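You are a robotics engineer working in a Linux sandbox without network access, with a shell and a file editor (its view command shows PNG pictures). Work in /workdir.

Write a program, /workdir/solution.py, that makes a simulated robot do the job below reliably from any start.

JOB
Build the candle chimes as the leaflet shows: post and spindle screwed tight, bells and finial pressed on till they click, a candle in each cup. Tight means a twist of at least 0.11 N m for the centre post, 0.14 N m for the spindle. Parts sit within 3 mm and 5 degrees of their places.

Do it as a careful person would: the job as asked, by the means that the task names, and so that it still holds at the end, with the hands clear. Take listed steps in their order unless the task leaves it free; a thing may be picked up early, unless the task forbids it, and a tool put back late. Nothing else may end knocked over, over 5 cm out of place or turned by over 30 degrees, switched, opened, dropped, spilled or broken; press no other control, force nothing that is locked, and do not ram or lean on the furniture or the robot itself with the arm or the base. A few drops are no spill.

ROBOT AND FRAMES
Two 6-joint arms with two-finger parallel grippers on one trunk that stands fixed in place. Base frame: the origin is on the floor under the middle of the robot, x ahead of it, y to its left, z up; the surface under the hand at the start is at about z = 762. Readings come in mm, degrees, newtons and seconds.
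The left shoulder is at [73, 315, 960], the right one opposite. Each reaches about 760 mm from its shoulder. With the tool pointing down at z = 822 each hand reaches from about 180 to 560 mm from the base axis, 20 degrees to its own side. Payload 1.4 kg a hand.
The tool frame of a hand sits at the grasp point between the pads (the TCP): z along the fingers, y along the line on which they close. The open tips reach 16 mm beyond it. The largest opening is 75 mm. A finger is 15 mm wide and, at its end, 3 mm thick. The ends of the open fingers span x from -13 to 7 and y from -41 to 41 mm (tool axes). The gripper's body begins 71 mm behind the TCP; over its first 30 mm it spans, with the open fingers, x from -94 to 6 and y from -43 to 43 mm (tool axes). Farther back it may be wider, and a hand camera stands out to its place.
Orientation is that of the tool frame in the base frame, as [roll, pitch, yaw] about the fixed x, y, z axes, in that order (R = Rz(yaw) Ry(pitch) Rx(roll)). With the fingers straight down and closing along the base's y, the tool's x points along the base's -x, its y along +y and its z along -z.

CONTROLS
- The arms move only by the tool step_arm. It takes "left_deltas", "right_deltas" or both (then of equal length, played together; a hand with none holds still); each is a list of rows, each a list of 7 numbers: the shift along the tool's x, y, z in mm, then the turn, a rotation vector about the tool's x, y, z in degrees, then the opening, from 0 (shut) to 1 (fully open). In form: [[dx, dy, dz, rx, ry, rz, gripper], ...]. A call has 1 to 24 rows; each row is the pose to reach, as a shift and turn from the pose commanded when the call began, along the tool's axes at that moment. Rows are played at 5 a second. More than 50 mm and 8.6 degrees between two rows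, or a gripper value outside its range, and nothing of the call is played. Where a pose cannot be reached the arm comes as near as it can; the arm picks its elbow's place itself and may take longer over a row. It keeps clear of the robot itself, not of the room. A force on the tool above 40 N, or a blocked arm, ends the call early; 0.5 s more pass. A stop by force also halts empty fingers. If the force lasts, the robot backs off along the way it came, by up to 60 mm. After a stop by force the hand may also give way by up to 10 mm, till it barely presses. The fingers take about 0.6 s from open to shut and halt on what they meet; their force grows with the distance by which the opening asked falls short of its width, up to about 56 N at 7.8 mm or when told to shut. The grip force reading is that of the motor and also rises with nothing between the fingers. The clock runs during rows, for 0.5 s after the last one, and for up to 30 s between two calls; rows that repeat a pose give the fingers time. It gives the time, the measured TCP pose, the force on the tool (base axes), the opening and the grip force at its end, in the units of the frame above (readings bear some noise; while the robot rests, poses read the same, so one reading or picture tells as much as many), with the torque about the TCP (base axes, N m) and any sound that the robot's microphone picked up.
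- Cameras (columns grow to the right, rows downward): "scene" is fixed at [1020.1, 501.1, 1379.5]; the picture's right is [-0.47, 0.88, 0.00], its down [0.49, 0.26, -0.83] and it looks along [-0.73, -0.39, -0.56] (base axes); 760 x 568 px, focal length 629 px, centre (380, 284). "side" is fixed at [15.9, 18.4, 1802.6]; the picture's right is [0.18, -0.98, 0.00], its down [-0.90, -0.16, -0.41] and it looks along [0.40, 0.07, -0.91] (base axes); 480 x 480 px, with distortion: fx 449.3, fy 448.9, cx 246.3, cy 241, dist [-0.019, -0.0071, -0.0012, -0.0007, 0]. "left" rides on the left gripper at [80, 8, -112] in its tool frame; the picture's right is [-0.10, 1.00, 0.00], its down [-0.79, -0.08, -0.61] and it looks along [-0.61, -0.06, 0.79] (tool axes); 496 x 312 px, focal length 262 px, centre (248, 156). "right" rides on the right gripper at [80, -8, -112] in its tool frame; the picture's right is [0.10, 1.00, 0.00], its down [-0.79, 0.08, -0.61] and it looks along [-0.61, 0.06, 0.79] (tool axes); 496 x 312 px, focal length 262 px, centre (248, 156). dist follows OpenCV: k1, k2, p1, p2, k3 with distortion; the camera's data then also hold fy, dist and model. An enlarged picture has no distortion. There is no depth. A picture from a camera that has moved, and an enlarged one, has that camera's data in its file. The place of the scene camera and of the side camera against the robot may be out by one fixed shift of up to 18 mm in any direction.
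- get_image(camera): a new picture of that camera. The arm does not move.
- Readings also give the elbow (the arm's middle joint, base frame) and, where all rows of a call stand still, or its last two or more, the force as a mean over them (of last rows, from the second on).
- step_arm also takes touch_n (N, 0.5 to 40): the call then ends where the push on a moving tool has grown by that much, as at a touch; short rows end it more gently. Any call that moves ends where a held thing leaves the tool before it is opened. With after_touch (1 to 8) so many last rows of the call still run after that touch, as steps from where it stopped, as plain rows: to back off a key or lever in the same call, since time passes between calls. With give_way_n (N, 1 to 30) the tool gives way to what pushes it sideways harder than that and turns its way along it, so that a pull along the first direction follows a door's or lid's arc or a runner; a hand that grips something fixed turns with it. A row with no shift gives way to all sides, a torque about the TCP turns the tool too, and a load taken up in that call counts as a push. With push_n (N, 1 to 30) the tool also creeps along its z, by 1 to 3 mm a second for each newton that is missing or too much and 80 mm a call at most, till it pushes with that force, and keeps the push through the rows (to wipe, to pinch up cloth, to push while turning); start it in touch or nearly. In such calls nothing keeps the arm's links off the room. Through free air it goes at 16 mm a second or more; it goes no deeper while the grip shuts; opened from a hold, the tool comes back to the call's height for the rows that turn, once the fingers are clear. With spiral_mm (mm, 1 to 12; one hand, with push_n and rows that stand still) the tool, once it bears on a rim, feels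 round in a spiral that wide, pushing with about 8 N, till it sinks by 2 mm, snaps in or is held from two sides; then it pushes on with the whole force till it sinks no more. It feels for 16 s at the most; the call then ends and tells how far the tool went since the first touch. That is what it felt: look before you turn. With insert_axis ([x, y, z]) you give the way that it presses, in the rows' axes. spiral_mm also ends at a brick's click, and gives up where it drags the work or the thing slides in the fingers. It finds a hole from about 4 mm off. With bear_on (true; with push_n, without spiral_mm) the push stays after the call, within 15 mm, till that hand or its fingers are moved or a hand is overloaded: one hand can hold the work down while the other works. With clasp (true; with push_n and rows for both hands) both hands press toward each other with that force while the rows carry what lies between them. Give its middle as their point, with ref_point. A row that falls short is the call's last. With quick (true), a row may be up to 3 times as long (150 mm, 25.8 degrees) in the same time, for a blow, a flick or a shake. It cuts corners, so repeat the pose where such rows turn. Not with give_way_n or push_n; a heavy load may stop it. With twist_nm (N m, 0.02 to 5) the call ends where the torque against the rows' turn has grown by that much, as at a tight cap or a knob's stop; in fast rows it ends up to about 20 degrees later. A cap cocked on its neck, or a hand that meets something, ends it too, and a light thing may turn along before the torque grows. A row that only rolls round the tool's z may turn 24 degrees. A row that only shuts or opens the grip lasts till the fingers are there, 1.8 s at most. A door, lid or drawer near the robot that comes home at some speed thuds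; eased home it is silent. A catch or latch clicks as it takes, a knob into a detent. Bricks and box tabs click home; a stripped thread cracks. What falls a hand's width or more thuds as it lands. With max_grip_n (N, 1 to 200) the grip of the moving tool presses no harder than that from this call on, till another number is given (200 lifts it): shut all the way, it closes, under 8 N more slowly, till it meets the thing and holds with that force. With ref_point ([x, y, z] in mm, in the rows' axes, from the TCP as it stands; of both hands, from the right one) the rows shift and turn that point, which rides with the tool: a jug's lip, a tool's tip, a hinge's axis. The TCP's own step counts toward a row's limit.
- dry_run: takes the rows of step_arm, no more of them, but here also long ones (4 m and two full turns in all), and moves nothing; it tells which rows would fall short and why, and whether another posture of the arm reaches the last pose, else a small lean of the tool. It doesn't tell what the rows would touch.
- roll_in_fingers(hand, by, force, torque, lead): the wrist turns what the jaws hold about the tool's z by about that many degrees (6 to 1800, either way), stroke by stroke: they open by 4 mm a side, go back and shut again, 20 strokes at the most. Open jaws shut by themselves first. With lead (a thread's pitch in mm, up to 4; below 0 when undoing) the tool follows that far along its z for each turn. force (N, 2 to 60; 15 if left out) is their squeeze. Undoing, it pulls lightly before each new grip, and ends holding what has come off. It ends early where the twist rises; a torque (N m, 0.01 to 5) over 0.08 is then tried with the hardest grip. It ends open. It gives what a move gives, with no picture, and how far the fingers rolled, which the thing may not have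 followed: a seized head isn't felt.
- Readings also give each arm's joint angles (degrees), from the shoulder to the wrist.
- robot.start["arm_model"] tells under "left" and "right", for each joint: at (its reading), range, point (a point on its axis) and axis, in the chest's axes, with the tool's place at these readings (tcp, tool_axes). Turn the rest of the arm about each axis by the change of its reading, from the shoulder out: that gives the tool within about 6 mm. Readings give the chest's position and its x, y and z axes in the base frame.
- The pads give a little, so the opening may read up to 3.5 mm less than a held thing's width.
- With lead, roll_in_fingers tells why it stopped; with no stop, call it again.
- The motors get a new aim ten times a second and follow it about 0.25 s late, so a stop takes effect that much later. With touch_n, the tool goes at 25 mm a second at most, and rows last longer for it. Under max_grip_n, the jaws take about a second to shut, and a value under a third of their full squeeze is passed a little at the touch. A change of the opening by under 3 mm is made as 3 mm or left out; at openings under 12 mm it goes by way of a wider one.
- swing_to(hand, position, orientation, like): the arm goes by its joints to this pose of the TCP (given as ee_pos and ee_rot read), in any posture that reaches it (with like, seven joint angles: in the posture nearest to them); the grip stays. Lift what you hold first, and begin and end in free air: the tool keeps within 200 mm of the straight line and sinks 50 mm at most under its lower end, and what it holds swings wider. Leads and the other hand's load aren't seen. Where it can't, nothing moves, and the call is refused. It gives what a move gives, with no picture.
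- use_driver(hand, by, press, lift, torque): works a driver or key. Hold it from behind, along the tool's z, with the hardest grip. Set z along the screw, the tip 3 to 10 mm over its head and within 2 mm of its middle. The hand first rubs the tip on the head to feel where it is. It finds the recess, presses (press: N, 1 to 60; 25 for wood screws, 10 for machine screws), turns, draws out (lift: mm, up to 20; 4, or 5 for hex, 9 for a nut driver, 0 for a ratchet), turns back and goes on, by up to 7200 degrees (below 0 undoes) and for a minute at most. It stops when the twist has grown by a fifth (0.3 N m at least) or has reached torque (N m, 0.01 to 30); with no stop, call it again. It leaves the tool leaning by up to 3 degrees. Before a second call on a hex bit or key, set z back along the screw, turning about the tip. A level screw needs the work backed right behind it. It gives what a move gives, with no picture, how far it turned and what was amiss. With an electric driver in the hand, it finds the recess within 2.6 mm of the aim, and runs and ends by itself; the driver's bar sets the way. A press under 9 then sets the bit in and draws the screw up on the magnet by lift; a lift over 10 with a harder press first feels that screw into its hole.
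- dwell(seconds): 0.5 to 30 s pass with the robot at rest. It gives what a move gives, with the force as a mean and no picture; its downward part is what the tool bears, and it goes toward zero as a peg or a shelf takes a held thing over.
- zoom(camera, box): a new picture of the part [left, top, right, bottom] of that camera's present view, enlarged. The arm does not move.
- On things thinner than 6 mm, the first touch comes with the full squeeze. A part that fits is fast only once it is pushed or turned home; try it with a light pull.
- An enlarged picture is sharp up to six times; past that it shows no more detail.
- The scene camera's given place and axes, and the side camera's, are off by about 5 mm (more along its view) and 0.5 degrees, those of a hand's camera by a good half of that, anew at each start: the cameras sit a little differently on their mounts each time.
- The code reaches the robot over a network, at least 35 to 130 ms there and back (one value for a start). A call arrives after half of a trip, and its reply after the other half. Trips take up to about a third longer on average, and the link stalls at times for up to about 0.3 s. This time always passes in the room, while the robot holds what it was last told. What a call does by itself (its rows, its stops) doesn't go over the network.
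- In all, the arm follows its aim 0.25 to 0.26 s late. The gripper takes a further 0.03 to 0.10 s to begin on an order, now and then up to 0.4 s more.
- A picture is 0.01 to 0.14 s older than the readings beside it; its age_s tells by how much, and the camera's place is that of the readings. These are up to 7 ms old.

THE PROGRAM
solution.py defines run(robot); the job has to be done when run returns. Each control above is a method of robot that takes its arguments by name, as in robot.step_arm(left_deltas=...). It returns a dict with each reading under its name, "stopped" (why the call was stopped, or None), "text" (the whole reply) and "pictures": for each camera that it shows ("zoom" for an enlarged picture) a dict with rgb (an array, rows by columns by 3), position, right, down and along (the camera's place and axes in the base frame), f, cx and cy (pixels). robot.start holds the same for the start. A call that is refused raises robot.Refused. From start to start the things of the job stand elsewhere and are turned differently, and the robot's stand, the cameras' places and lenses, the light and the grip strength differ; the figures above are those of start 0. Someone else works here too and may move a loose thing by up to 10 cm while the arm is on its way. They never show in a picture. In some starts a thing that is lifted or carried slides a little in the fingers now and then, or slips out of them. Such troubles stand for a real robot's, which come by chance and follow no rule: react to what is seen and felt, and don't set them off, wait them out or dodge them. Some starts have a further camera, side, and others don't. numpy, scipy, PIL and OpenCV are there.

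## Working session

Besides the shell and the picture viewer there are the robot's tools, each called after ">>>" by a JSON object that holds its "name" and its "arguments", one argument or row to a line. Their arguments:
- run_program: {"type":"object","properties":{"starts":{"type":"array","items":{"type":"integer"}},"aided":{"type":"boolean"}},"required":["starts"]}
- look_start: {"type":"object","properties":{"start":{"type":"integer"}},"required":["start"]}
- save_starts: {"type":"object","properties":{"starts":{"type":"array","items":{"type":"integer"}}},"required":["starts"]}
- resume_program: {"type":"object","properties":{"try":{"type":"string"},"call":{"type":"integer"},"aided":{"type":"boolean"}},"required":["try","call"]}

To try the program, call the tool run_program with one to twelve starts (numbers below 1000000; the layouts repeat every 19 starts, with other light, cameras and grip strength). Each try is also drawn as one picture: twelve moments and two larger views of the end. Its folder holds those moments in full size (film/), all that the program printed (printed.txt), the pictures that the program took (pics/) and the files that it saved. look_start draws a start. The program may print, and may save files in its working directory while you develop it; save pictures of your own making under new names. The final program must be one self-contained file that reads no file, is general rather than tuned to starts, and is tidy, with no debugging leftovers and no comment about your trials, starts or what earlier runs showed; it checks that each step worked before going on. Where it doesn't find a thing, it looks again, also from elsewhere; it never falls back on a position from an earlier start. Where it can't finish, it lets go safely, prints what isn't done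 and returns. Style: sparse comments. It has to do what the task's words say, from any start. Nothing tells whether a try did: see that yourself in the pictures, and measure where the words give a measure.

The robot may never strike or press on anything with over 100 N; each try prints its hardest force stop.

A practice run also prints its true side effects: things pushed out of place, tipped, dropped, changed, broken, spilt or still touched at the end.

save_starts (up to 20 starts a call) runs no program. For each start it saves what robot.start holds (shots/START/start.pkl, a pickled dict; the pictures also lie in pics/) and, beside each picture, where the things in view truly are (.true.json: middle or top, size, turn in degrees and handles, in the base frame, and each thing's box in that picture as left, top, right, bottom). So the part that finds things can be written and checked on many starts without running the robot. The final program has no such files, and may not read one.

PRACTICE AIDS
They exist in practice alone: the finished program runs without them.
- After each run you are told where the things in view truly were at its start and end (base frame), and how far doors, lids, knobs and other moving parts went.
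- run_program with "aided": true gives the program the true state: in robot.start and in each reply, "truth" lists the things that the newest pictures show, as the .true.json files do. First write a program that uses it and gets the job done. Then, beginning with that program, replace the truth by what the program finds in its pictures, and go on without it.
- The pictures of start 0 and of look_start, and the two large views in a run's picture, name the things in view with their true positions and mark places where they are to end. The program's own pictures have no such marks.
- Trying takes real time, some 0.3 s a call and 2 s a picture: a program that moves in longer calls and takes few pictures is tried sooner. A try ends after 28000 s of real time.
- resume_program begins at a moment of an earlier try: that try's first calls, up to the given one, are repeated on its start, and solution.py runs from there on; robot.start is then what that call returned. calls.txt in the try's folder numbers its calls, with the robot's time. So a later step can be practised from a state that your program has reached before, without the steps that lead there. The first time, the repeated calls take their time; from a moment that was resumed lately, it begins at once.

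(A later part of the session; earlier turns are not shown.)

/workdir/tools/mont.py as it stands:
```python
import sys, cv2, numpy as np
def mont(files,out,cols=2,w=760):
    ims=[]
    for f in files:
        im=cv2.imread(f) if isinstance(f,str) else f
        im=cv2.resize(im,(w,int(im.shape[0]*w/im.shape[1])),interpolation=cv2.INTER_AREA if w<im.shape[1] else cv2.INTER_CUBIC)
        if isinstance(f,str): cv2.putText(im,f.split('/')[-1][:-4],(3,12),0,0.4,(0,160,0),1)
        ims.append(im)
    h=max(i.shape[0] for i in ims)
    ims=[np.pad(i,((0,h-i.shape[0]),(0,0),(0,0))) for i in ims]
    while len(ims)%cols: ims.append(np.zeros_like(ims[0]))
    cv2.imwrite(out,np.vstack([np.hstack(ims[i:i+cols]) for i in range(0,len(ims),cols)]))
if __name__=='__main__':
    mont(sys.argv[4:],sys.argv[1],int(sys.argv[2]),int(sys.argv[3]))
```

>>> {"name": "run_program", "arguments": {
  "starts": [100,102,108,110,111,112,114,115],
  "aided": true
}}

```text
start 100: the program ran to its end; ended at 1551 s after 1231 calls; force stops 0; side effects: none; picture: runs/039_start100/film.png
truly, at the start (base frame, mm): chime base middle [403.0, 50.0, 779.0], turned 25.0 degrees; chime candle middle [479.0, 355.0, 818.0], turned -89.0 degrees; chime candle middle [480.0, 310.0, 818.0], turned -89.0 degrees; chime candle middle [481.0, 265.0, 818.0], turned -89.0 degrees; chime candle middle [482.0, 220.0, 818.0], turned -89.0 degrees; bell arm middle [382.0, -106.0, 775.0], turned -17.0 degrees; vane wheel middle [401.0, -260.0, 806.0], turned -66.0 degrees; centre post middle [522.0, -109.0, 830.0], turned -97.0 degrees; spindle middle [567.0, -155.0, 773.0], turned 154.0 degrees; bell middle [393.0, 235.0, 777.0], turned 107.0 degrees; bell middle [374.0, 465.0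, 777.0], turned 50.0 degrees; flame finial middle [595.0, 325.0, 771.0], turned 84.0 degrees; candle rack middle [480.0, 287.0, 775.0], turned -89.0 degrees
truly, at the end (base frame, mm): chime base middle [402.0, 50.0, 779.0], turned 24.0 degrees; chime candle middle [422.0, 102.0, 822.0], turned -60.0 degrees; chime candle middle [350.0, 70.0, 822.0], turned -116.0 degrees; chime candle middle [455.0, 30.0, 822.0], turned -113.0 degrees; chime candle middle [382.0, -2.0, 822.0], turned -175.0 degrees; bell arm middle [402.0, 50.0, 912.0], turned -67.0 degrees; vane wheel middle [402.0, 50.0, 963.0], turned -38.0 degrees; centre post middle [402.0, 50.0, 853.0], turned -70.0 degrees; spindle middle [402.0, 50.0, 951.0], turned -104.0 degrees; bell middle [425.0, -3.0, 921.0], turned 79.0 degrees; bell middle [380.0, 104.0, 921.0], turned 0.0 degrees; flame finial middle [402.0, 50.0, 1018.0], turned 126.0 degrees; travel candle middle [70.0, -570.0, 758.0], turned -168.0 degrees; tea light box middle [80.0, -670.0, 757.0], turned 178.0 degrees; candle rack middle [478.0, 287.0, 775.0], turned -88.0 degrees; votive box middle [-35.0, -570.0, 761.0], turned 176.0 degrees

start 102: the program ran to its end; ended at 1355 s after 1048 calls; force stops 0; side effects: none; picture: runs/039_start102/film.png
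truly, at the start (base frame, mm): chime base middle [383.0, -45.0, 779.0], turned -5.0 degrees; chime candle middle [577.0, 272.0, 818.0], turned -91.0 degrees; chime candle middle [576.0, 227.0, 818.0], turned -91.0 degrees; chime candle middle [575.0, 182.0, 818.0], turned -91.0 degrees; chime candle middle [575.0, 137.0, 818.0], turned -91.0 degrees; bell arm middle [546.0, -56.0, 775.0], turned -110.0 degrees; vane wheel middle [461.0, -310.0, 806.0], turned -136.0 degrees; centre post middle [500.0, -190.0, 830.0], turned -93.0 degrees; spindle middle [333.0, -175.0, 773.0], turned -52.0 degrees; bell middle [451.0, 284.0, 777.0], turned 46.0 degrees; bell middle [387.0, 134.0, 777.0], turned 99.0 degrees; flame finial middle [391.0, 305.0, 771.0], turned 49.0 degrees; candle rack middle [576.0, 205.0, 775.0], turned -91.0 degrees; leaflet middle [730.0, -131.0, 895.0], turned -84.0 degrees
truly, at the end (base frame, mm): chime base middle [383.0, -44.0, 779.0], turned -6.0 degrees; chime candle middle [426.0, -9.0, 822.0], turned -155.0 degrees; chime candle middle [348.0, -2.0, 822.0], turned -136.0 degrees; chime candle middle [419.0, -88.0, 822.0], turned -135.0 degrees; chime candle middle [340.0, -80.0, 822.0], turned -115.0 degrees; bell arm middle [384.0, -44.0, 912.0], turned -96.0 degrees; vane wheel middle [383.0, -45.0, 963.0], turned -108.0 degrees; centre post middle [383.0, -44.0, 853.0], turned -67.0 degrees; spindle middle [383.0, -44.0, 951.0], turned -163.0 degrees; bell middle [390.0, 13.0, 921.0], turned 11.0 degrees; bell middle [378.0, -102.0, 921.0], turned 90.0 degrees; flame finial middle [383.0, -45.0, 1018.0], turned 137.0 degrees; travel candle middle [70.0, -620.0, 758.0], turned -168.0 degrees; tea light box middle [80.0, -720.0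, 757.0], turned 178.0 degrees; votive box middle [-35.0, -620.0, 761.0], turned 176.0 degrees; matchbox middle [-35.0, -720.0, 749.0], turned -174.0 degrees

start 108: the program ran to its end; ended at 1451 s after 1143 calls; force stops 0; side effects: none; picture: runs/039_start108/film.png
truly, at the start (base frame, mm): chime base middle [417.0, 8.0, 779.0], turned 164.0 degrees; chime candle middle [438.0, 322.0, 818.0], turned -92.0 degrees; chime candle middle [436.0, 277.0, 818.0], turned -92.0 degrees; chime candle middle [435.0, 232.0, 818.0], turned -92.0 degrees; chime candle middle [434.0, 187.0, 818.0], turned -92.0 degrees; bell arm middle [274.0, -20.0, 775.0], turned -78.0 degrees; vane wheel middle [440.0, -292.0, 806.0], turned 64.0 degrees; centre post middle [405.0, -139.0, 830.0], turned -101.0 degrees; spindle middle [284.0, -240.0, 773.0], turned 168.0 degrees; bell middle [343.0, 207.0, 777.0], turned -141.0 degrees; bell middle [557.0, 233.0, 777.0], turned 60.0 degrees; flame finial middle [406.0, 495.0, 771.0], turned -165.0 degrees; candle rack middle [436.0, 254.0, 775.0], turned -92.0 degrees; leaflet middle [687.0, -65.0, 895.0], turned -78.0 degrees
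truly, at the end (base frame, mm): chime base middle [417.0, 8.0, 779.0], turned 164.0 degrees; chime candle middle [390.0, 57.0, 822.0], turned -30.0 degrees; chime candle middle [466.0, 35.0, 822.0], turned -69.0 degrees; chime candle middle [368.0, -18.0, 822.0], turned 174.0 degrees; chime candle middle [444.0, -41.0, 822.0], turned -128.0 degrees; bell arm middle [418.0, 8.0, 912.0], turned -17.0 degrees; vane wheel middle [417.0, 8.0, 963.0], turned 104.0 degrees; centre post middle [417.0, 8.0, 853.0], turned -77.0 degrees; spindle middle [417.0, 8.0, 951.0], turned -158.0 degrees; bell middle [362.0, 25.0, 921.0], turned -159.0 degrees; bell middle [473.0, -8.0, 921.0], turned 39.0 degrees; flame finial middle [417.0, 8.0, 1018.0], turned -141.0 degrees; candle rack middle [435.0, 255.0, 775.0], turned -92.0 degrees; travel candle middle [20.0, -570.0, 758.0], turned -168.0 degrees; tea light box middle [30.0, -670.0, 757.0], turned 178.0 degrees; votive box middle [-85.0, -570.0, 761.0], turned 176.0 degrees

start 110: the program ran to its end; ended at 1322 s after 1026 calls; force stops 0; side effects: none; picture: runs/039_start110/film.png
truly, at the start (base frame, mm): chime base middle [374.0, 3.0, 779.0], turned 41.0 degrees; chime candle middle [502.0, 298.0, 818.0], turned -82.0 degrees; chime candle middle [509.0, 253.0, 818.0], turned -82.0 degrees; chime candle middle [515.0, 208.0, 818.0], turned -82.0 degrees; chime candle middle [521.0, 164.0, 818.0], turned -82.0 degrees; bell arm middle [298.0, -298.0, 775.0], turned 126.0 degrees; vane wheel middle [479.0, -266.0, 806.0], turned 88.0 degrees; centre post middle [430.0, -143.0, 830.0], turned -100.0 degrees; spindle middle [354.0, -182.0, 773.0], turned -105.0 degrees; bell middle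 [428.0, 172.0, 777.0], turned 40.0 degrees; bell middle [300.0, 229.0, 777.0], turned -55.0 degrees; flame finial middle [364.0, 232.0, 771.0], turned 68.0 degrees; candle rack middle [512.0, 231.0, 775.0], turned -82.0 degrees; leaflet middle [682.0, -144.0, 895.0], turned -95.0 degrees
truly, at the end (base frame, mm): chime base middle [374.0, 2.0, 779.0], turned 41.0 degrees; chime candle middle [377.0, 58.0, 822.0], turned -140.0 degrees; chime candle middle [318.0, 6.0, 822.0], turned 41.0 degrees; chime candle middle [430.0, -2.0, 822.0], turned -97.0 degrees; chime candle middle [370.0, -53.0, 822.0], turned -140.0 degrees; bell arm middle [373.0, 2.0, 912.0], turned -139.0 degrees; vane wheel middle [373.0, 2.0, 963.0], turned 127.0 degrees; centre post middle [374.0, 2.0, 853.0], turned -72.0 degrees; spindle middle [374.0, 2.0, 951.0], turned -165.0 degrees; bell middle [417.0, 40.0, 921.0], turned 21.0 degrees; bell middle [329.0, -36.0, 921.0], turned -73.0 degrees; flame finial middle [373.0, 2.0, 1018.0], turned 133.0 degrees; travel candle middle [70.0, -570.0, 758.0], turned -168.0 degrees; tea light box middle [80.0, -670.0, 757.0], turned 178.0 degrees; votive box middle [-35.0, -570.0, 761.0], turned 176.0 degrees; candle rack middle [513.0, 231.0, 775.0], turned -83.0 degrees

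start 111: the program ran to its end; ended at 1410 s after 1147 calls; force stops 0; side effects: none; picture: runs/039_start111/film.png
truly, at the start (base frame, mm): chime base middle [455.0, 27.0, 779.0], turned 92.0 degrees; chime candle middle [491.0, 434.0, 818.0], turned -75.0 degrees; chime candle middle [502.0, 391.0, 818.0], turned -75.0 degrees; chime candle middle [513.0, 347.0, 818.0], turned -75.0 degrees; chime candle middle [525.0, 304.0, 818.0], turned -75.0 degrees; bell arm middle [302.0, -181.0, 775.0], turned 71.0 degrees; vane wheel middle [461.0, -255.0, 806.0], turned 177.0 degrees; centre post middle [513.0, -132.0, 830.0], turned -88.0 degrees; spindle middle [349.0, 166.0, 773.0], turned -138.0 degrees; bell middle [262.0, 211.0, 777.0], turned -38.0 degrees; bell middle [419.0, 404.0, 777.0], turned -142.0 degrees; flame finial middle [475.0, 210.0, 771.0], turned -68.0 degrees; candle rack middle [508.0, 369.0, 775.0], turned -75.0 degrees
truly, at the end (base frame, mm): chime base middle [451.0, 29.0, 779.0], turned 96.0 degrees; chime candle middle [408.0, 64.0, 822.0], turned -137.0 degrees; chime candle middle [488.0, 73.0, 822.0], turned -57.0 degrees; chime candle middle [416.0, -14.0, 822.0], turned -113.0 degrees; chime candle middle [494.0, -6.0, 822.0], turned -115.0 degrees; bell arm middle [452.0, 29.0, 912.0], turned 101.0 degrees; vane wheel middle [451.0, 29.0, 963.0], turned -132.0 degrees; centre post middle [451.0, 29.0, 853.0], turned -60.0 degrees; spindle middle [451.0, 29.0, 951.0], turned 90.0 degrees; bell middle [463.0, -28.0, 921.0], turned -77.0 degrees; bell middle [440.0, 86.0, 921.0], turned 171.0 degrees; flame finial middle [451.0, 28.0, 1018.0], turned 148.0 degrees; travel candle middle [70.0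, -520.0, 758.0], turned -168.0 degrees; candle rack middle [508.0, 369.0, 775.0], turned -75.0 degrees; votive box middle [-35.0, -520.0, 761.0], turned 176.0 degrees

start 112: the program ran to its end; ended at 1404 s after 1159 calls; force stops 0; side effects: none; picture: runs/039_start112/film.png
truly, at the start (base frame, mm): chime base middle [499.0, 72.0, 779.0], turned -167.0 degrees; chime candle middle [633.0, 403.0, 818.0], turned -113.0 degrees; chime candle middle [616.0, 362.0, 818.0], turned -113.0 degrees; chime candle middle [598.0, 320.0, 818.0], turned -113.0 degrees; chime candle middle [581.0, 279.0, 818.0], turned -113.0 degrees; bell arm middle [318.0, -88.0, 775.0], turned -92.0 degrees; vane wheel middle [459.0, -230.0, 806.0], turned -15.0 degrees; centre post middle [534.0, -68.0, 830.0], turned -108.0 degrees; spindle middle [433.0, -88.0, 773.0], turned 125.0 degrees; bell middle [333.0, 282.0, 777.0], turned -17.0 degrees; bell middle [339.0, 162.0, 777.0], turned -90.0 degrees; flame finial middle [389.0, 419.0, 771.0], turned -171.0 degrees; candle rack middle [607.0, 341.0, 775.0], turned -113.0 degrees
truly, at the end (base frame, mm): chime base middle [513.0, 85.0, 779.0], turned -176.0 degrees; chime candle middle [549.0, 127.0, 822.0], turned -175.0 degrees; chime candle middle [470.0, 122.0, 822.0], turned -169.0 degrees; chime candle middle [555.0, 49.0, 822.0], turned -136.0 degrees; chime candle middle [477.0, 43.0, 822.0], turned -157.0 degrees; bell arm middle [513.0, 85.0, 912.0], turned -87.0 degrees; vane wheel middle [513.0, 84.0, 963.0], turned -6.0 degrees; centre post middle [513.0, 85.0, 853.0], turned -129.0 degrees; spindle middle [513.0, 85.0, 951.0], turned 173.0 degrees; bell middle [510.0, 143.0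, 921.0], turned -42.0 degrees; bell middle [517.0, 27.0, 921.0], turned -94.0 degrees; flame finial middle [513.0, 84.0, 1018.0], turned 173.0 degrees; tea light box middle [130.0, -620.0, 757.0], turned 178.0 degrees; candle rack middle [597.0, 341.0, 775.0], turned -113.0 degrees

start 114: the program ran to its end; ended at 761 s after 647 calls; force stops 0; side effects: none; picture: runs/039_start114/film.png
truly, at the start (base frame, mm): chime base middle [395.0, 82.0, 779.0], turned 172.0 degrees; chime candle middle [421.0, 399.0, 818.0], turned -74.0 degrees; chime candle middle [433.0, 356.0, 818.0], turned -74.0 degrees; chime candle middle [446.0, 312.0, 818.0], turned -74.0 degrees; chime candle middle [459.0, 269.0, 818.0], turned -74.0 degrees; bell arm middle [316.0, -45.0, 775.0], turned 3.0 degrees; vane wheel middle [454.0, -249.0, 806.0], turned 93.0 degrees; centre post middle [447.0, -90.0, 830.0], turned -113.0 degrees; spindle middle [296.0, -197.0, 773.0], turned -92.0 degrees; bell middle [277.0, 417.0, 777.0], turned 88.0 degrees; bell middle [247.0, 166.0, 777.0], turned 32.0 degrees; flame finial middle [379.0, 467.0, 771.0], turned -7.0 degrees; candle rack middle [440.0, 334.0, 775.0], turned -74.0 degrees; leaflet middle [661.0, 81.0, 895.0], turned -107.0 degrees
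truly, at the end (base frame, mm): chime base middle [395.0, 82.0, 779.0], turned 171.0 degrees; chime candle middle [362.0, 127.0, 822.0], turned 43.0 degrees; chime candle middle [440.0, 115.0, 822.0], turned -59.0 degrees; chime candle middle [350.0, 49.0, 822.0], turned -117.0 degrees; chime candle middle [428.0, 37.0, 822.0], turned -120.0 degrees; bell arm middle [394.0, 82.0, 912.0], turned -8.0 degrees; vane wheel middle [454.0, -249.0, 806.0], turned 93.0 degrees; centre post middle [395.0, 82.0, 853.0], turned -113.0 degrees; spindle middle [243.0, -258.0, 772.0], turned -140.0 degrees; bell middle [277.0, 417.0, 777.0], turned 88.0 degrees; bell middle [247.0, 166.0, 777.0], turned 32.0 degrees; flame finial middle [379.0, 467.0, 771.0], turned -7.0 degrees; candle rack middle [436.0, 333.0, 775.0], turned -74.0 degrees
stopped no place to set the spindle down

start 115: the program ran to its end; ended at 1538 s after 1153 calls; force stops 0; side effects: none; picture: runs/039_start115/film.png
truly, at the start (base frame, mm): chime base middle [400.0, 21.0, 779.0], turned -92.0 degrees; chime candle middle [501.0, 319.0, 818.0], turned -92.0 degrees; chime candle middle [499.0, 274.0, 818.0], turned -92.0 degrees; chime candle middle [497.0, 229.0, 818.0], turned -92.0 degrees; chime candle middle [496.0, 184.0, 818.0], turned -92.0 degrees; bell arm middle [357.0, -153.0, 775.0], turned -18.0 degrees; vane wheel middle [446.0, -346.0, 806.0], turned -31.0 degrees; centre post middle [493.0, -93.0, 830.0], turned -87.0 degrees; spindle middle [227.0, -21.0, 773.0], turned 29.0 degrees; bell middle [219.0, 76.0, 777.0], turned 162.0 degrees; bell middle [413.0, 172.0, 777.0], turned 134.0 degrees; flame finial middle [545.0, 387.0, 771.0], turned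 54.0 degrees; candle rack middle [498.0, 252.0, 775.0], turned -92.0 degrees; leaflet middle [679.0, 35.0, 895.0], turned -86.0 degrees
truly, at the end (base frame, mm): chime base middle [400.0, 21.0, 779.0], turned -92.0 degrees; chime candle middle [362.0, 62.0, 822.0], turned -134.0 degrees; chime candle middle [441.0, 58.0, 822.0], turned -74.0 degrees; chime candle middle [359.0, -17.0, 822.0], turned 168.0 degrees; chime candle middle [438.0, -20.0, 822.0], turned -113.0 degrees; bell arm middle [400.0, 21.0, 912.0], turned -2.0 degrees; vane wheel middle [400.0, 21.0, 963.0], turned 31.0 degrees; centre post middle [400.0, 21.0, 853.0], turned -65.0 degrees; spindle middle [400.0, 21.0, 951.0], turned -167.0 degrees; bell middle [342.0, 23.0, 921.0], turned 121.0 degrees; bell middle [458.0, 19.0, 921.0], turned 129.0 degrees; flame finial middle [400.0, 21.0, 1018.0], turned 168.0 degrees; travel candle middle [20.0, -620.0, 758.0], turned -168.0 degrees; candle rack middle [496.0, 252.0, 775.0], turned -92.0 degrees; flapjack middle [523.0, 694.0, 779.0], turned -171.0 degrees
```

```bash
cd /workdir; for d in runs/039_*; do echo "== $d: "; grep -h "LEAN candle" $d/log.txt | awk '{printf "%s ",$3}'; echo; grep -h "CANDLE\|TROUBLE\|STOPPED\|REFIT" $d/log.txt | cut -c1-170; done
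```

```text
== runs/039_start100: 
0.3 0.6 0.5 0.5 0.2 4.1 3.5 1.2 0.2 0.1 0.3 2.0 0.0 0.2 
CANDLE (384.0, -1.0) tilt 0 -> 4 [384.0, 1.0, 823.0] 
CANDLE (384.0, -1.0) tilt 4 -> 0 [383.0, -2.0, 822.0] 
CANDLE (454.0, 31.0) tilt 0 -> 4 [452.0, 32.0, 825.0] 
CANDLE (454.0, 31.0) tilt 4 -> 0 [455.0, 31.0, 822.0] 
CANDLE (351.0, 69.0) tilt 0 -> 3 [353.0, 68.0, 822.0] 
CANDLE (351.0, 69.0) tilt 3 -> 0 [351.0, 70.0, 822.0] 
CANDLE (422.0, 102.0) tilt 0 -> 4 [421.0, 100.0, 822.0] 
CANDLE (422.0, 102.0) tilt 4 -> 0 [422.0, 102.0, 822.0] 
CANDLE (454.0, 31.0) tilt 0 -> 2 [456.0, 30.0, 822.0] 
CANDLE (454.0, 31.0) tilt 2 -> 4 [456.0, 29.0, 822.0] 
CANDLE (454.0, 31.0) tilt 4 -> 1 [454.0, 30.0, 822.0] 
== runs/039_start102: 
3.3 0.2 0.8 0.4 0.2 0.2 3.9 1.1 0.4 0.6 0.2 1.7 0.3 0.6 
CANDLE (341.0, -80.0) tilt 0 -> 5 [344.0, -78.0, 822.0] 
CANDLE (341.0, -80.0) tilt 5 -> 0 [340.0, -80.0, 822.0] 
CANDLE (418.0, -87.0) tilt 0 -> 4 [417.0, -85.0, 822.0] 
CANDLE (418.0, -87.0) tilt 4 -> 1 [419.0, -88.0, 822.0] 
CANDLE (349.0, -2.0) tilt 0 -> 5 [350.0, -5.0, 824.0] 
CANDLE (349.0, -2.0) tilt 5 -> 0 [348.0, -2.0, 822.0] 
CANDLE (425.0, -10.0) tilt 0 -> 4 [424.0, -12.0, 822.0] 
CANDLE (425.0, -10.0) tilt 4 -> 0 [426.0, -9.0, 822.0] 
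CANDLE (418.0, -87.0) tilt 1 -> 3 [420.0, -89.0, 822.0] 
CANDLE (418.0, -87.0) tilt 3 -> 5 [416.0, -84.0, 824.0] 
CANDLE (418.0, -87.0) tilt 5 -> 1 [419.0, -88.0, 822.0] 
== runs/039_start108: 
0.1 0.1 0.9 1.1 0.3 0.6 0.1 4.0 0.6 0.2 0.2 0.2 0.5 
CANDLE (444.0, -40.0) tilt 0 -> 4 [443.0, -37.0, 822.0] 
CANDLE (444.0, -40.0) tilt 4 -> 0 [444.0, -40.0, 822.0] 
CANDLE (369.0, -19.0) tilt 0 -> 4 [372.0, -18.0, 822.0] 
CANDLE (369.0, -19.0) tilt 4 -> 0 [369.0, -19.0, 822.0] 
CANDLE (465.0, 35.0) tilt 0 -> 5 [463.0, 33.0, 822.0] 
CANDLE (465.0, 35.0) tilt 5 -> 0 [466.0, 35.0, 822.0] 
CANDLE (391.0, 56.0) tilt 0 -> 4 [392.0, 54.0, 823.0] 
CANDLE (391.0, 56.0) tilt 4 -> 1 [390.0, 57.0, 822.0] 
CANDLE (391.0, 56.0) tilt 1 -> 3 [390.0, 58.0, 822.0] 
CANDLE (391.0, 56.0) tilt 3 -> 5 [393.0, 54.0, 823.0] 
CANDLE (391.0, 56.0) tilt 5 -> 0 [390.0, 57.0, 822.0] 
== runs/039_start110: 
0.0 0.6 0.2 0.8 0.1 3.1 1.2 0.4 0.2 0.4 2.0 0.4 0.3 
CANDLE (370.0, -53.0) tilt 0 -> 4 [370.0, -50.0, 823.0] 
CANDLE (370.0, -53.0) tilt 4 -> 0 [370.0, -53.0, 822.0] 
CANDLE (428.0, -2.0) tilt 0 -> 4 [426.0, -1.0, 822.0] 
CANDLE (428.0, -2.0) tilt 4 -> 0 [429.0, -1.0, 822.0] 
CANDLE (319.0, 6.0) tilt 0 -> 5 [322.0, 5.0, 822.0] 
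CANDLE (319.0, 6.0) tilt 5 -> 0 [318.0, 6.0, 822.0] 
CANDLE (376.0, 57.0) tilt 0 -> 5 [377.0, 54.0, 823.0] 
CANDLE (376.0, 57.0) tilt 5 -> 0 [377.0, 58.0, 822.0] 
CANDLE (428.0, -2.0) tilt 0 -> 2 [430.0, -2.0, 822.0] 
CANDLE (428.0, -2.0) tilt 2 -> 4 [431.0, -2.0, 822.0] 
CANDLE (428.0, -2.0) tilt 4 -> 1 [430.0, -2.0, 822.0] 
== runs/039_start111: 
0.2 0.4 0.7 0.2 0.1 0.2 3.7 1.4 0.5 0.2 0.5 1.4 0.4 
CANDLE (495.0, -9.0) tilt 0 -> 4 [493.0, -8.0, 822.0] 
CANDLE (495.0, -9.0) tilt 4 -> 0 [495.0, -10.0, 822.0] 
CANDLE (417.0, -15.0) tilt 0 -> 4 [419.0, -13.0, 822.0] 
CANDLE (417.0, -15.0) tilt 4 -> 0 [417.0, -15.0, 822.0] 
CANDLE (490.0, 67.0) tilt 0 -> 4 [489.0, 66.0, 823.0] 
CANDLE (490.0, 67.0) tilt 4 -> 0 [491.0, 69.0, 822.0] 
CANDLE (414.0, 63.0) tilt 0 -> 2 [414.0, 63.0, 822.0] 
CANDLE (414.0, 63.0) tilt 2 -> 0 [412.0, 64.0, 822.0] 
CANDLE (490.0, 67.0) tilt 0 -> 2 [492.0, 69.0, 822.0] 
CANDLE (490.0, 67.0) tilt 2 -> 4 [493.0, 70.0, 822.0] 
CANDLE (490.0, 67.0) tilt 4 -> 2 [487.0, 73.0, 822.0] 
== runs/039_start112: 
0.3 0.2 0.7 0.2 0.3 0.4 3.5 4.2 4.3 0.3 0.1 0.3 2.2 0.3 
 REFIT False candle pad in part [-0.4  2.8 66.4] cpu0.7 lean 21 
 REFIT False candle pad in part [-0.4  2.8 66.4] cpu0.7 lean 21 
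 REFIT False candle pad in part [-0.4  2.8 66.3] cpu0.6 lean 21 
CANDLE (546.0, 42.0) tilt 0 -> 3 [544.0, 43.0, 822.0] 
CANDLE (546.0, 42.0) tilt 3 -> 0 [546.0, 42.0, 822.0] 
CANDLE (453.0, 101.0) tilt 0 -> 5 [455.0, 99.0, 823.0] 
CANDLE (453.0, 101.0) tilt 5 -> 1 [451.0, 102.0, 822.0] 
CANDLE (529.0, 118.0) tilt 0 -> 4 [527.0, 115.0, 822.0] 
CANDLE (529.0, 118.0) tilt 4 -> 0 [529.0, 119.0, 822.0] 
TROUBLE Lost("the wheel isn't where it was") t614 #515 review:1746 <check:1735 <approach:1753 <grasp:1774 <lift:1792 <take:1832 <bring:1960 <start_thread:2132 <place_spin
CANDLE (453.0, 101.0) tilt 1 -> 3 [451.0, 102.0, 822.0] 
CANDLE (468.0, 122.0) tilt 0 -> 4 [468.0, 122.0, 822.0] 
CANDLE (468.0, 122.0) tilt 4 -> 1 [470.0, 121.0, 823.0] 
== runs/039_start114: 
2.0 0.1 0.3 2.1 4.3 3.8 
CANDLE (427.0, 37.0) tilt 0 -> 4 [426.0, 39.0, 822.0] 
CANDLE (427.0, 37.0) tilt 4 -> 2 [427.0, 38.0, 822.0] 
CANDLE (427.0, 37.0) tilt 2 -> 0 [428.0, 37.0, 822.0] 
CANDLE (351.0, 49.0) tilt 0 -> 4 [353.0, 51.0, 822.0] 
CANDLE (351.0, 49.0) tilt 4 -> 0 [350.0, 49.0, 822.0] 
CANDLE (440.0, 115.0) tilt 0 -> 4 [437.0, 113.0, 823.0] 
CANDLE (440.0, 115.0) tilt 4 -> 0 [440.0, 115.0, 822.0] 
CANDLE (362.0, 127.0) tilt 0 -> 2 [362.0, 127.0, 822.0] 
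CANDLE (362.0, 127.0) tilt 2 -> 4 [365.0, 125.0, 822.0] 
CANDLE (362.0, 127.0) tilt 4 -> 2 [361.0, 128.0, 822.0] 
CANDLE (362.0, 127.0) tilt 2 -> 5 [365.0, 124.0, 823.0] 
CANDLE (362.0, 127.0) tilt 5 -> 0 [362.0, 127.0, 822.0] 
 REFIT True spindle pad in part [-3.5 -0.3  5.5] cpu0.6 lean 151 
TROUBLE Trouble('the spindle lies badly in the hand') t719 #620 bring:1963 <start_thread:2132 <place_spindle:2096 <perform:2321 <build:2346 
TROUBLE Trouble('no place to set the spindle down') t727 #626 put_aside:1851 <take:1825 <bring:1960 <start_thread:2132 <place_spindle:2096 <perform:2321 <build:2346 
TROUBLE Trouble('no place to set the spindle down') t730 #628 put_aside:1851 <take:1825 <bring:1960 <start_thread:2132 <place_spindle:2096 <perform:2321 <build:2346 
TROUBLE Trouble('no place to set the spindle down') t733 #630 put_aside:1851 <take:1825 <bring:1960 <start_thread:2132 <place_spindle:2096 <perform:2321 <build:2346 
TROUBLE Trouble('no place to set the spindle down') t736 #632 put_aside:1851 <take:1825 <bring:1960 <start_thread:2132 <place_spindle:2096 <perform:2321 <build:2346 
TROUBLE Trouble('no place to set the spindle down') t739 #634 put_aside:1851 <take:1825 <bring:1960 <start_thread:2132 <place_spindle:2096 <perform:2321 <build:2346 
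TROUBLE Trouble('no place to set the spindle down') t742 #636 put_aside:1851 <take:1825 <bring:1960 <start_thread:2132 <place_spindle:2096 <perform:2321 <build:2346 
TROUBLE Trouble('no place to set the spindle down') t745 #638 put_aside:1851 <take:1825 <bring:1960 <start_thread:2132 <place_spindle:2096 <perform:2321 <build:2346 
STOPPED Trouble('no place to set the spindle down') Traceback (most recent call last):
== runs/039_start115: 
0.7 0.8 3.6 2.6 2.9 0.4 0.3 3.8 0.2 0.3 0.3 0.4 0.7 0.2 0.3 
CANDLE (438.0, -20.0) tilt 0 -> 4 [436.0, -18.0, 822.0] 
CANDLE (438.0, -20.0) tilt 4 -> 0 [438.0, -20.0, 822.0] 
CANDLE (360.0, -17.0) tilt 0 -> 4 [362.0, -15.0, 822.0] 
CANDLE (360.0, -17.0) tilt 4 -> 1 [359.0, -17.0, 822.0] 
CANDLE (441.0, 57.0) tilt 0 -> 4 [439.0, 56.0, 822.0] 
CANDLE (441.0, 57.0) tilt 4 -> 0 [441.0, 58.0, 822.0] 
CANDLE (363.0, 61.0) tilt 0 -> 4 [365.0, 59.0, 825.0] 
CANDLE (363.0, 61.0) tilt 4 -> 0 [363.0, 62.0, 822.0] 
TROUBLE Trouble('no free way') t735 #600 travel:1004 <approach:1752 <grasp:1774 <lift:1792 <take:1832 <bring:1960 <start_thread:2132 <place_spindle:2096 <perform:2321 <bu
TROUBLE Trouble('no free way') t763 #608 travel:1004 <approach:1752 <grasp:1774 <lift:1792 <take:1832 <bring:1960 <start_thread:2132 <place_spindle:2096 <perform:2321 <bu
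CANDLE (360.0, -17.0) tilt 1 -> 3 [358.0, -18.0, 822.0] 
CANDLE (360.0, -17.0) tilt 3 -> 0 [359.0, -17.0, 822.0] 
```

```bash
cd /workdir && n=$(grep -n "STEP 6" runs/039_start114/log.txt | head -1 | cut -d: -f1); tail -n +$n runs/039_start114/log.txt | cut -c1-260 | head -120
```

```text
STEP 6 spindle screwed tight 
-- start_thread spindle 
-- take spindle 
  #599 t702 L13 408.3mm 63.9d g34 > 248.6 467.0 984.7 F1,2,0 M0.05 op33.5 sq0   
 OPTION cpu0: 86 right [('lean 11 toward -50', array([ 275.5, -173.6,  781.1])), ('lean 78 toward 49', array([388.1,  77.5, 927. ]))] 
-- grasp right spindle 
-- approach right spindle 
  #604 t704 R1 0.0mm 0.0d g45 > 252.2 -473.0 983.0 F0,1,0 M-0.01 op45.0 sq0   
  #605 t707 R11 342.1mm 25.0d g45 > 275.5 -176.9 823.1 F1,-0,0 M0.00 op45.0 sq0   
-- check right spindle 
   @606 right: fing 84/0.0 fing 74/0.1 spin 79/3.4 
 chart right @607 
 guess spindle 0.76 at [ 271.5 -166.1  772.4] cpu0.3 
   @608 right: spin 75/2.7 spin 54/2.6 
 confirm spindle False  
   @609 scene: rack 87/0.1 fini 82/0.0 bell 86/0.0 whee 68/0.0 
  #610 t710 R5 29.0mm 1.6d g45 touch_=18 > 274.5 -174.9 794.2 F-0,1,-2 M-0.02 op45.0 sq0   
   @611 right: fing 79/0.0 fing 62/0.1 spin 81/1.3 
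  #612 t712 R3 14.8mm 1.6d g45 touch_=18 > 273.5 -174.4 781.1 F-2,-1,3 M-0.05 op44.9 sq0   
   @613 right: fing 72/0.0 fing 58/0.0 spin 79/1.0 
  #614 t713 R2 2.4mm 1.2d g45 > 274.1 -174.1 782.7 F-2,-2,5 M-0.01 op44.9 sq0   
  #615 t714 R2 1.3mm 0.3d g45 > 274.6 -174.2 782.6 F-1,-2,7 M-0.07 op44.9 sq0   
  #616 t715 R2 0.6mm 0.2d g45 > 274.6 -174.0 782.8 F-0,-3,5 M-0.01 op44.9 sq0   
  #617 t717 R3 0.0mm 0.0d g0 max_gr=30 > 279.8 -171.8 781.5 F1,-0,4 M0.00 op19.9 sq28   
  #618 t719 R6 48.4mm 0.1d g0 > 279.7 -171.9 822.5 F-0,-0,-1 M-0.01 op19.9 sq27   
   @619 right: fing 69/0.0 fing 38/0.0 spin 23/1.3 spin 21/1.8 
 chart right @620 
   @620 right: spin 65/2.1 spin 66/2.2 spin 71/2.4 spin 37/2.0 
 REFIT True spindle pad in part [-3.5 -0.3  5.5] cpu0.6 lean 151 
 in hand -5.2,-1.4,5.2 tilt 75.5 yaw -9 
TROUBLE Trouble('the spindle lies badly in the hand') t719 #620 bring:1963 <start_thread:2132 <place_spindle:2096 <perform:2321 <build:2346 
  #621 t721 L3 0.3mm 0.5d g34 > 248.5 466.9 984.6 F1,1,-1 M0.01 op33.5 sq0   
  #622 t722 L2 0.0mm 0.0d g36 > 248.6 466.8 984.7 F0,1,-0 M0.01 op36.7 sq0   
  #623 t723 R3 5.1mm 0.7d g0 > 280.6 -173.6 820.0 F-0,0,-0 M0.01 op19.9 sq27   
  #624 t724 R4 27.6mm 0.5d g0 > 280.7 -173.7 844.8 F0,0,-1 M0.00 op19.9 sq28   
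  #625 t726 R4 25.4mm 0.5d g0 > 280.7 -174.0 870.3 F-1,0,-1 M0.01 op19.9 sq27   
  #626 t727 R4 26.0mm 0.5d g0 > 281.1 -173.7 896.1 F3,1,-0 M0.02 op19.9 sq27   
    TRUE base 395,82,779 y171 t0 f762; candle 362,127,822 y43 t0 f772; candle 440,115,822 y-59 t0 f772; candle 350,49,822 y-117 t0 f772; candle 428,37,822 y-120 t0 f772; arm 394,82,912 y-8 t0 f899; wheel 454,-249,806 y93 t0 f762; post 395,82,853 y-113 t0 f784;
BELIEF base 393,83,778 y81 t0; leaflet 660,88,894 y-106 t0; rack 435,336,774 y105 t0; candle 426,39,821 y72 t0; candle 349,51,822 y62 t0; candle 439,116,821 y120 t0; candle 360,128,821 y-142 t0; post 393,83,852 y-34 t0; finial 377,470,771 y169 t94; bell 274,41
STEP 6 spindle screwed tight 
-- start_thread spindle 
-- take spindle 
-- put_aside right 
TROUBLE Trouble('no place to set the spindle down') t727 #626 put_aside:1851 <take:1825 <bring:1960 <start_thread:2132 <place_spindle:2096 <perform:2321 <build:2346 
  #627 t729 L3 0.1mm 0.1d g36 > 248.5 466.7 984.7 F1,-0,-0 M0.01 op36.7 sq0   
  #628 t730 R3 5.6mm 0.4d g0 > 282.4 -174.8 894.9 F0,-0,-0 M0.04 op19.9 sq27   
    TRUE base 395,82,779 y171 t0 f762; candle 362,127,822 y43 t0 f772; candle 440,115,822 y-59 t0 f772; candle 350,49,822 y-117 t0 f772; candle 428,37,822 y-120 t0 f772; arm 394,82,912 y-8 t0 f899; wheel 454,-249,806 y93 t0 f762; post 395,82,853 y-113 t0 f784;
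BELIEF base 393,83,778 y81 t0; leaflet 660,88,894 y-106 t0; rack 435,336,774 y105 t0; candle 426,39,821 y72 t0; candle 349,51,822 y62 t0; candle 439,116,821 y120 t0; candle 360,128,821 y-142 t0; post 393,83,852 y-34 t0; finial 377,470,771 y169 t94; bell 274,41
STEP 6 spindle screwed tight 
-- start_thread spindle 
-- take spindle 
-- put_aside right 
TROUBLE Trouble('no place to set the spindle down') t730 #628 put_aside:1851 <take:1825 <bring:1960 <start_thread:2132 <place_spindle:2096 <perform:2321 <build:2346 
  #629 t732 L3 0.1mm 0.0d g36 > 248.5 466.7 984.7 F1,1,-0 M0.02 op36.7 sq0   
  #630 t733 R3 1.8mm 0.2d g0 > 283.1 -176.0 893.1 F0,0,0 M0.01 op19.9 sq28   
    TRUE base 395,82,779 y171 t0 f762; candle 362,127,822 y43 t0 f772; candle 440,115,822 y-59 t0 f772; candle 350,49,822 y-117 t0 f772; candle 428,37,822 y-120 t0 f772; arm 394,82,912 y-8 t0 f899; wheel 454,-249,806 y93 t0 f762; post 395,82,853 y-113 t0 f784;
BELIEF base 393,83,778 y81 t0; leaflet 660,88,894 y-106 t0; rack 435,336,774 y105 t0; candle 426,39,821 y72 t0; candle 349,51,822 y62 t0; candle 439,116,821 y120 t0; candle 360,128,821 y-142 t0; post 393,83,852 y-34 t0; finial 377,470,771 y169 t94; bell 274,41
STEP 6 spindle screwed tight 
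-- start_thread spindle 
-- take spindle 
-- put_aside right 
TROUBLE Trouble('no place to set the spindle down') t733 #630 put_aside:1851 <take:1825 <bring:1960 <start_thread:2132 <place_spindle:2096 <perform:2321 <build:2346 
  #631 t735 L3 0.0mm 0.0d g36 > 248.5 466.7 984.7 F0,1,1 M-0.01 op36.7 sq0   
  #632 t736 R3 2.2mm 0.2d g0 > 283.9 -176.7 891.7 F0,-0,-0 M-0.01 op19.9 sq28   
    TRUE base 395,82,779 y171 t0 f762; candle 362,127,822 y43 t0 f772; candle 440,115,822 y-59 t0 f772; candle 350,49,822 y-117 t0 f772; candle 428,37,822 y-120 t0 f772; arm 394,82,912 y-8 t0 f899; wheel 454,-249,806 y93 t0 f762; post 395,82,853 y-113 t0 f784;
BELIEF base 393,83,778 y81 t0; leaflet 660,88,894 y-106 t0; rack 435,336,774 y105 t0; candle 426,39,821 y72 t0; candle 349,51,822 y62 t0; candle 439,116,821 y120 t0; candle 360,128,821 y-142 t0; post 393,83,852 y-34 t0; finial 377,470,771 y169 t94; bell 274,41
STEP 6 spindle screwed tight 
-- start_thread spindle 
-- take spindle 
-- put_aside right 
TROUBLE Trouble('no place to set the spindle down') t736 #632 put_aside:1851 <take:1825 <bring:1960 <start_thread:2132 <place_spindle:2096 <perform:2321 <build:2346 
  #633 t738 L3 0.0mm 0.0d g36 > 248.4 466.7 984.7 F0,1,-0 M0.01 op36.7 sq0   
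  #634 t739 R3 1.8mm 0.0d g0 > 284.3 -177.7 890.2 F-0,1,-0 M-0.02 op19.9 sq27   
    TRUE base 395,82,779 y171 t0 f762; candle 362,127,822 y43 t0 f772; candle 440,115,822 y-59 t0 f772; candle 350,49,822 y-117 t0 f772; candle 428,37,822 y-120 t0 f772; arm 394,82,912 y-8 t0 f899; wheel 454,-249,806 y93 t0 f762; post 395,82,853 y-113 t0 f784;
BELIEF base 393,83,778 y81 t0; leaflet 660,88,894 y-106 t0; rack 435,336,774 y105 t0; candle 426,39,821 y72 t0; candle 349,51,822 y62 t0; candle 439,116,821 y120 t0; candle 360,128,821 y-142 t0; post 393,83,852 y-34 t0; finial 377,470,771 y169 t94; bell 274,41
STEP 6 spindle screwed tight 
-- start_thread spindle 
-- take spindle 
-- put_aside right 
TROUBLE Trouble('no place to set the spindle down') t739 #634 put_aside:1851 <take:1825 <bring:1960 <start_thread:2132 <place_spindle:2096 <perform:2321 <build:2346 
  #635 t741 L3 0.1mm 0.0d g36 > 248.4 466.7 984.8 F1,-0,-1 M-0.01 op36.7 sq0   
  #636 t742 R3 1.8mm 0.2d g0 > 284.9 -179.5 887.6 F-1,0,0 M-0.04 op19.9 sq27   
    TRUE base 395,82,779 y171 t0 f762; candle 362,127,822 y43 t0 f772; candle 440,115,822 y-59 t0 f772; candle 350,49,822 y-117 t0 f772; candle 428,37,822 y-120 t0 f772; arm 394,82,912 y-8 t0 f899; wheel 454,-249,806 y93 t0 f762; post 395,82,853 y-113 t0 f784;
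BELIEF base 393,83,778 y81 t0; leaflet 660,88,894 y-106 t0; rack 435,336,774 y105 t0; candle 426,39,821 y72 t0; candle 349,51,822 y62 t0; candle 439,116,821 y120 t0; candle 360,128,821 y-142 t0; post 393,83,852 y-34 t0; finial 377,470,771 y169 t94; bell 274,41
STEP 6 spindle screwed tight 
-- start_thread spindle 
-- take spindle 
-- put_aside right 
TROUBLE Trouble('no place to set the spindle down') t742 #636 put_aside:1851 <take:1825 <bring:1960 <start_thread:2132 <place_spindle:2096 <perform:2321 <build:2346 
  #637 t744 L3 0.1mm 0.0d g36 > 248.4 466.7 984.8 F1,0,-0 M-0.03 op36.7 sq0   
  #638 t745 R3 3.1mm 0.4d g0 > 285.9 -181.0 886.0 F-1,0,-0 M-0.02 op19.9 sq28   
    TRUE base 395,82,779 y171 t0 f762; candle 362,127,822 y43 t0 f772; candle 440,115,822 y-59 t0 f772; candle 350,49,822 y-117 t0 f772; candle 428,37,822 y-120 t0 f772; arm 394,82,912 y-8 t0 f899; wheel 454,-249,806 y93 t0 f762; post 395,82,853 y-113 t0 f784;
BELIEF base 393,83,778 y81 t0; leaflet 660,88,894 y-106 t0; rack 435,336,774 y105 t0; candle 426,39,821 y72 t0; candle 349,51,822 y62 t0; candle 439,116,821 y120 t0; candle 360,128,821 y-142 t0; post 393,83,852 y-34 t0; finial 377,470,771 y169 t94; bell 274,41
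STEP 6 spindle screwed tight 
-- start_thread spindle 
-- take spindle 
-- put_aside right 
TROUBLE Trouble('no place to set the spindle down') t745 #638 put_aside:1851 <take:1825 <bring:1960 <start_thread:2132 <place_spindle:2096 <perform:2321 <build:2346 
  #639 t746 L3 0.0mm 0.0d g36 > 248.4 466.7 984.8 F0,1,1 M-0.01 op36.7 sq0   
  #640 t748 R3 2.6mm 0.1d g0 > 286.2 -182.4 883.9 F-0,1,-0 M0.02 op19.9 sq27   
    TRUE base 395,82,779 y171 t0 f762; candle 362,127,822 y43 t0 f772; candle 440,115,822 y-59 t0 f772; candle 350,49,822 y-117 t0 f772; candle 428,37,822 y-120 t0 f772; arm 394,82,912 y-8 t0 f899; wheel 454,-249,806 y93 t0 f762; post 395,82,853 y-113 t0 f784;
BELIEF base 393,83,778 y81 t0; leaflet 660,88,894 y-106 t0; rack 435,336,774 y105 t0; candle 426,39,821 y72 t0; candle 349,51,822 y62 t0; candle 439,116,821 y120 t0; candle 360,128,821 y-142 t0; post 393,83,852 y-34 t0; finial 377,470,771 y169 t94; bell 274,41
STEP 6 spindle screwed tight 
-- start_thread spindle 
-- take spindle 
-- put_aside right 
STOPPED Trouble('no place to set the spindle down') Traceback (most recent call last):
  File "solution.py", line 2489, in run
    job.build(_STEPS)
    ~~~~~~~~~^^^^^^^^
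  File "solution.py", line 2346, in build
    self.perform(left[0])
    ~~~~~~~~~~~~^^^^^^^^^
  File "solution.py", line 2422, in g
    t=_time.process_time(); r=f(s,*a,**k)
                              ~^^^^^^^^^^
  File "solution.py", line 2321, in perform
    step.action(step.part, step.spot)
    ~~~~~~~~~~~^^^^^^^^^^^^^^^^^^^^^^
  File "solution.py", line 2096, in place_spindle
```

```bash
cd /workdir/runs/039_start114 && python3 ../../tools/mont.py /tmp/m.png 3 500 v0611_right.jpg v0613_right.jpg v0619_right.jpg c0620_right.jpg v0620_right.jpg v0606_right.jpg
```

```text
(no output)
```

View /tmp/m.png

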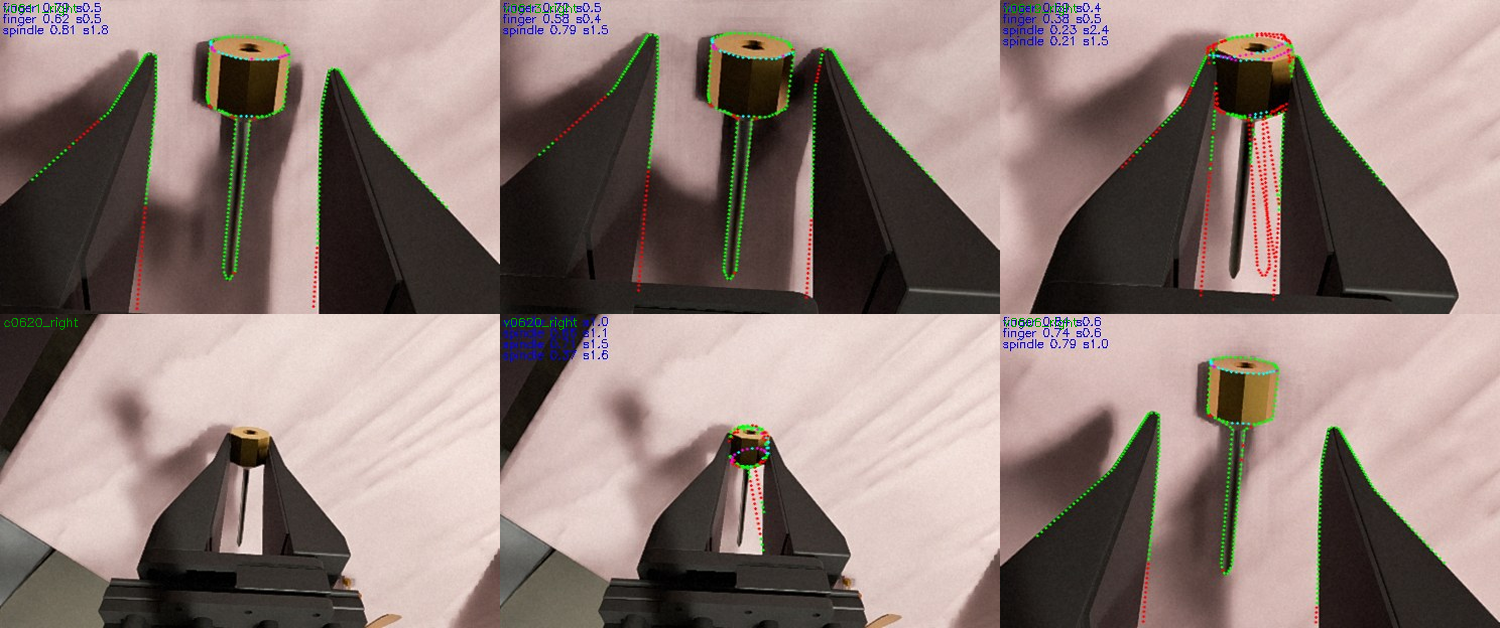

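```bash
cd /workdir && a=$(grep -n "STEP 4" runs/039_start114/log.txt | head -1 | cut -d: -f1); b=$(grep -n "STEP 5" runs/039_start114/log.txt | head -1 | cut -d: -f1); sed -n "${a},${b}p" runs/039_start114/log.txt | grep -v "^  #\|TRUE\|BELIEF" | cut -c1-200 | tail -62
```

```text
   @458 scene: cand 86/0.1 
 LEAN candle 2.1 
 OPTION cpu1: 124 left [('lean 2 toward 65', array([358.8, 129.3, 845.8]))] 
-- grasp left candle 
-- approach left candle 
-- check left candle 
   @463 left: fing 89/0.0 fing 94/0.0 cand 78/1.7 base 88/1.0 post 83/0.1 
   @464 scene: cand 81/0.1 
   @465 scene: base 88/0.0 rack 80/0.2 fini 83/0.0 bell 86/0.0 arm 86/0.0 spin 88/0.0 bell 81/0.0 
   @467 left: fing 87/0.0 fing 98/0.0 cand 83/0.8 base 84/0.3 post 83/0.2 cand 79/0.0 
   @469 left: fing 84/0.0 fing 96/0.0 cand 83/0.2 
-- bed candle 
CANDLE (362.0, 127.0) tilt 2 -> 5 [365.0, 124.0, 823.0] 
   @476 left: fing 50/0.0 fing 84/0.0 base 88/2.2 
   @477 scene: base 83/0.0 
 sunk -1.7,-2.6,0.2 tilt 0.6 yaw 144 
-- release left base 
   @487 left: fing 98/0.0 fing 96/0.0 base 86/0.9 cand 72!4/2.1 post 75/0.1 cand 44/0.2 cand 84/0.1 post 77/1.1 cand 55/0.3 cand 86/0.1 base 85/0.4 cand 76!4/4.5 
   @488 scene: base 84/0.0 cand 88/3.3 
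 VERIFIED candle 1.0,0.3,0.1 tilt 4.5 yaw 140 
   @489 scene: cand 90/0.1 
   @490 side: cand 79/0.6 
 LEAN candle 4.3 
 OPTION cpu1: 119 left [('lean 4 toward 82', array([363.4, 123. , 845.9]))] 
-- grasp left candle 
-- approach left candle 
-- check left candle 
   @495 left: fing 95/0.0 cand 72/0.5 base 90/0.9 post 71/0.4 
   @496 scene: cand 87/0.0 
   @497 scene: rack 82/0.1 fini 83/0.0 bell 86/0.0 arm 84/0.0 spin 89/0.0 bell 81/0.0 
   @499 left: fing 91/0.0 fing 96/0.0 cand 76/0.5 base 91/0.2 post 74/0.3 
   @501 left: fing 89/0.0 fing 94/0.0 cand 81/0.3 
-- bed candle 
   @510 left: fing 40/0.0 fing 82/0.0 base 86/1.5 
   @511 scene: base 83/0.0 
 sunk -1.9,-3.2,0.2 tilt 0.8 yaw 140 
-- release left base 
   @521 left: fing 90/0.0 fing 98/0.0 base 91/1.3 cand 83/2.8 post 73/0.2 cand 94/0.0 
   @522 scene: base 84/0.0 cand 88/1.7 
 VERIFIED candle 0.9,0.7,0.1 tilt 4.0 yaw 135 
   @523 scene: cand 87/0.2 
 LEAN candle 3.8 
 OPTION cpu1: 121 left [('lean 4 toward 76', array([362.2, 123.8, 846.1]))] 
-- grasp left candle 
-- approach left candle 
-- check left candle 
   @528 left: fing 94/0.0 cand 72/2.2 base 89/0.6 post 84/0.2 
   @529 scene: cand 86/0.1 
   @530 scene: rack 85/0.1 fini 82/0.0 bell 86/0.0 arm 84/0.0 spin 89/0.0 bell 81/0.0 
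   @532 left: fing 91/0.0 fing 96/0.0 cand 82/0.4 base 87/0.3 post 80/0.0 
   @534 left: fing 89/0.0 fing 95/0.0 cand 82/0.4 
-- bed candle 
   @543 left: fing 47/0.0 fing 88/0.0 base 85/1.4 
   @544 scene: base 82/0.0 
 sunk -0.3,-1.3,-0.3 tilt 0.4 yaw 135 
-- release left base 
CANDLE (362.0, 127.0) tilt 5 -> 0 [362.0, 127.0, 822.0] 
   @554 left: fing 93/0.0 fing 97/0.0 base 90/0.4 cand 86/2.2 post 78/0.3 cand 94/0.1 
   @555 scene: base 83/0.0 cand 85/0.6 
 VERIFIED candle -0.7,0.7,-0.2 tilt 0.8 yaw 136 
CHECKPOINT 5 call 555 t656 cpu78 
STEP 5 bell arm on the post 
```

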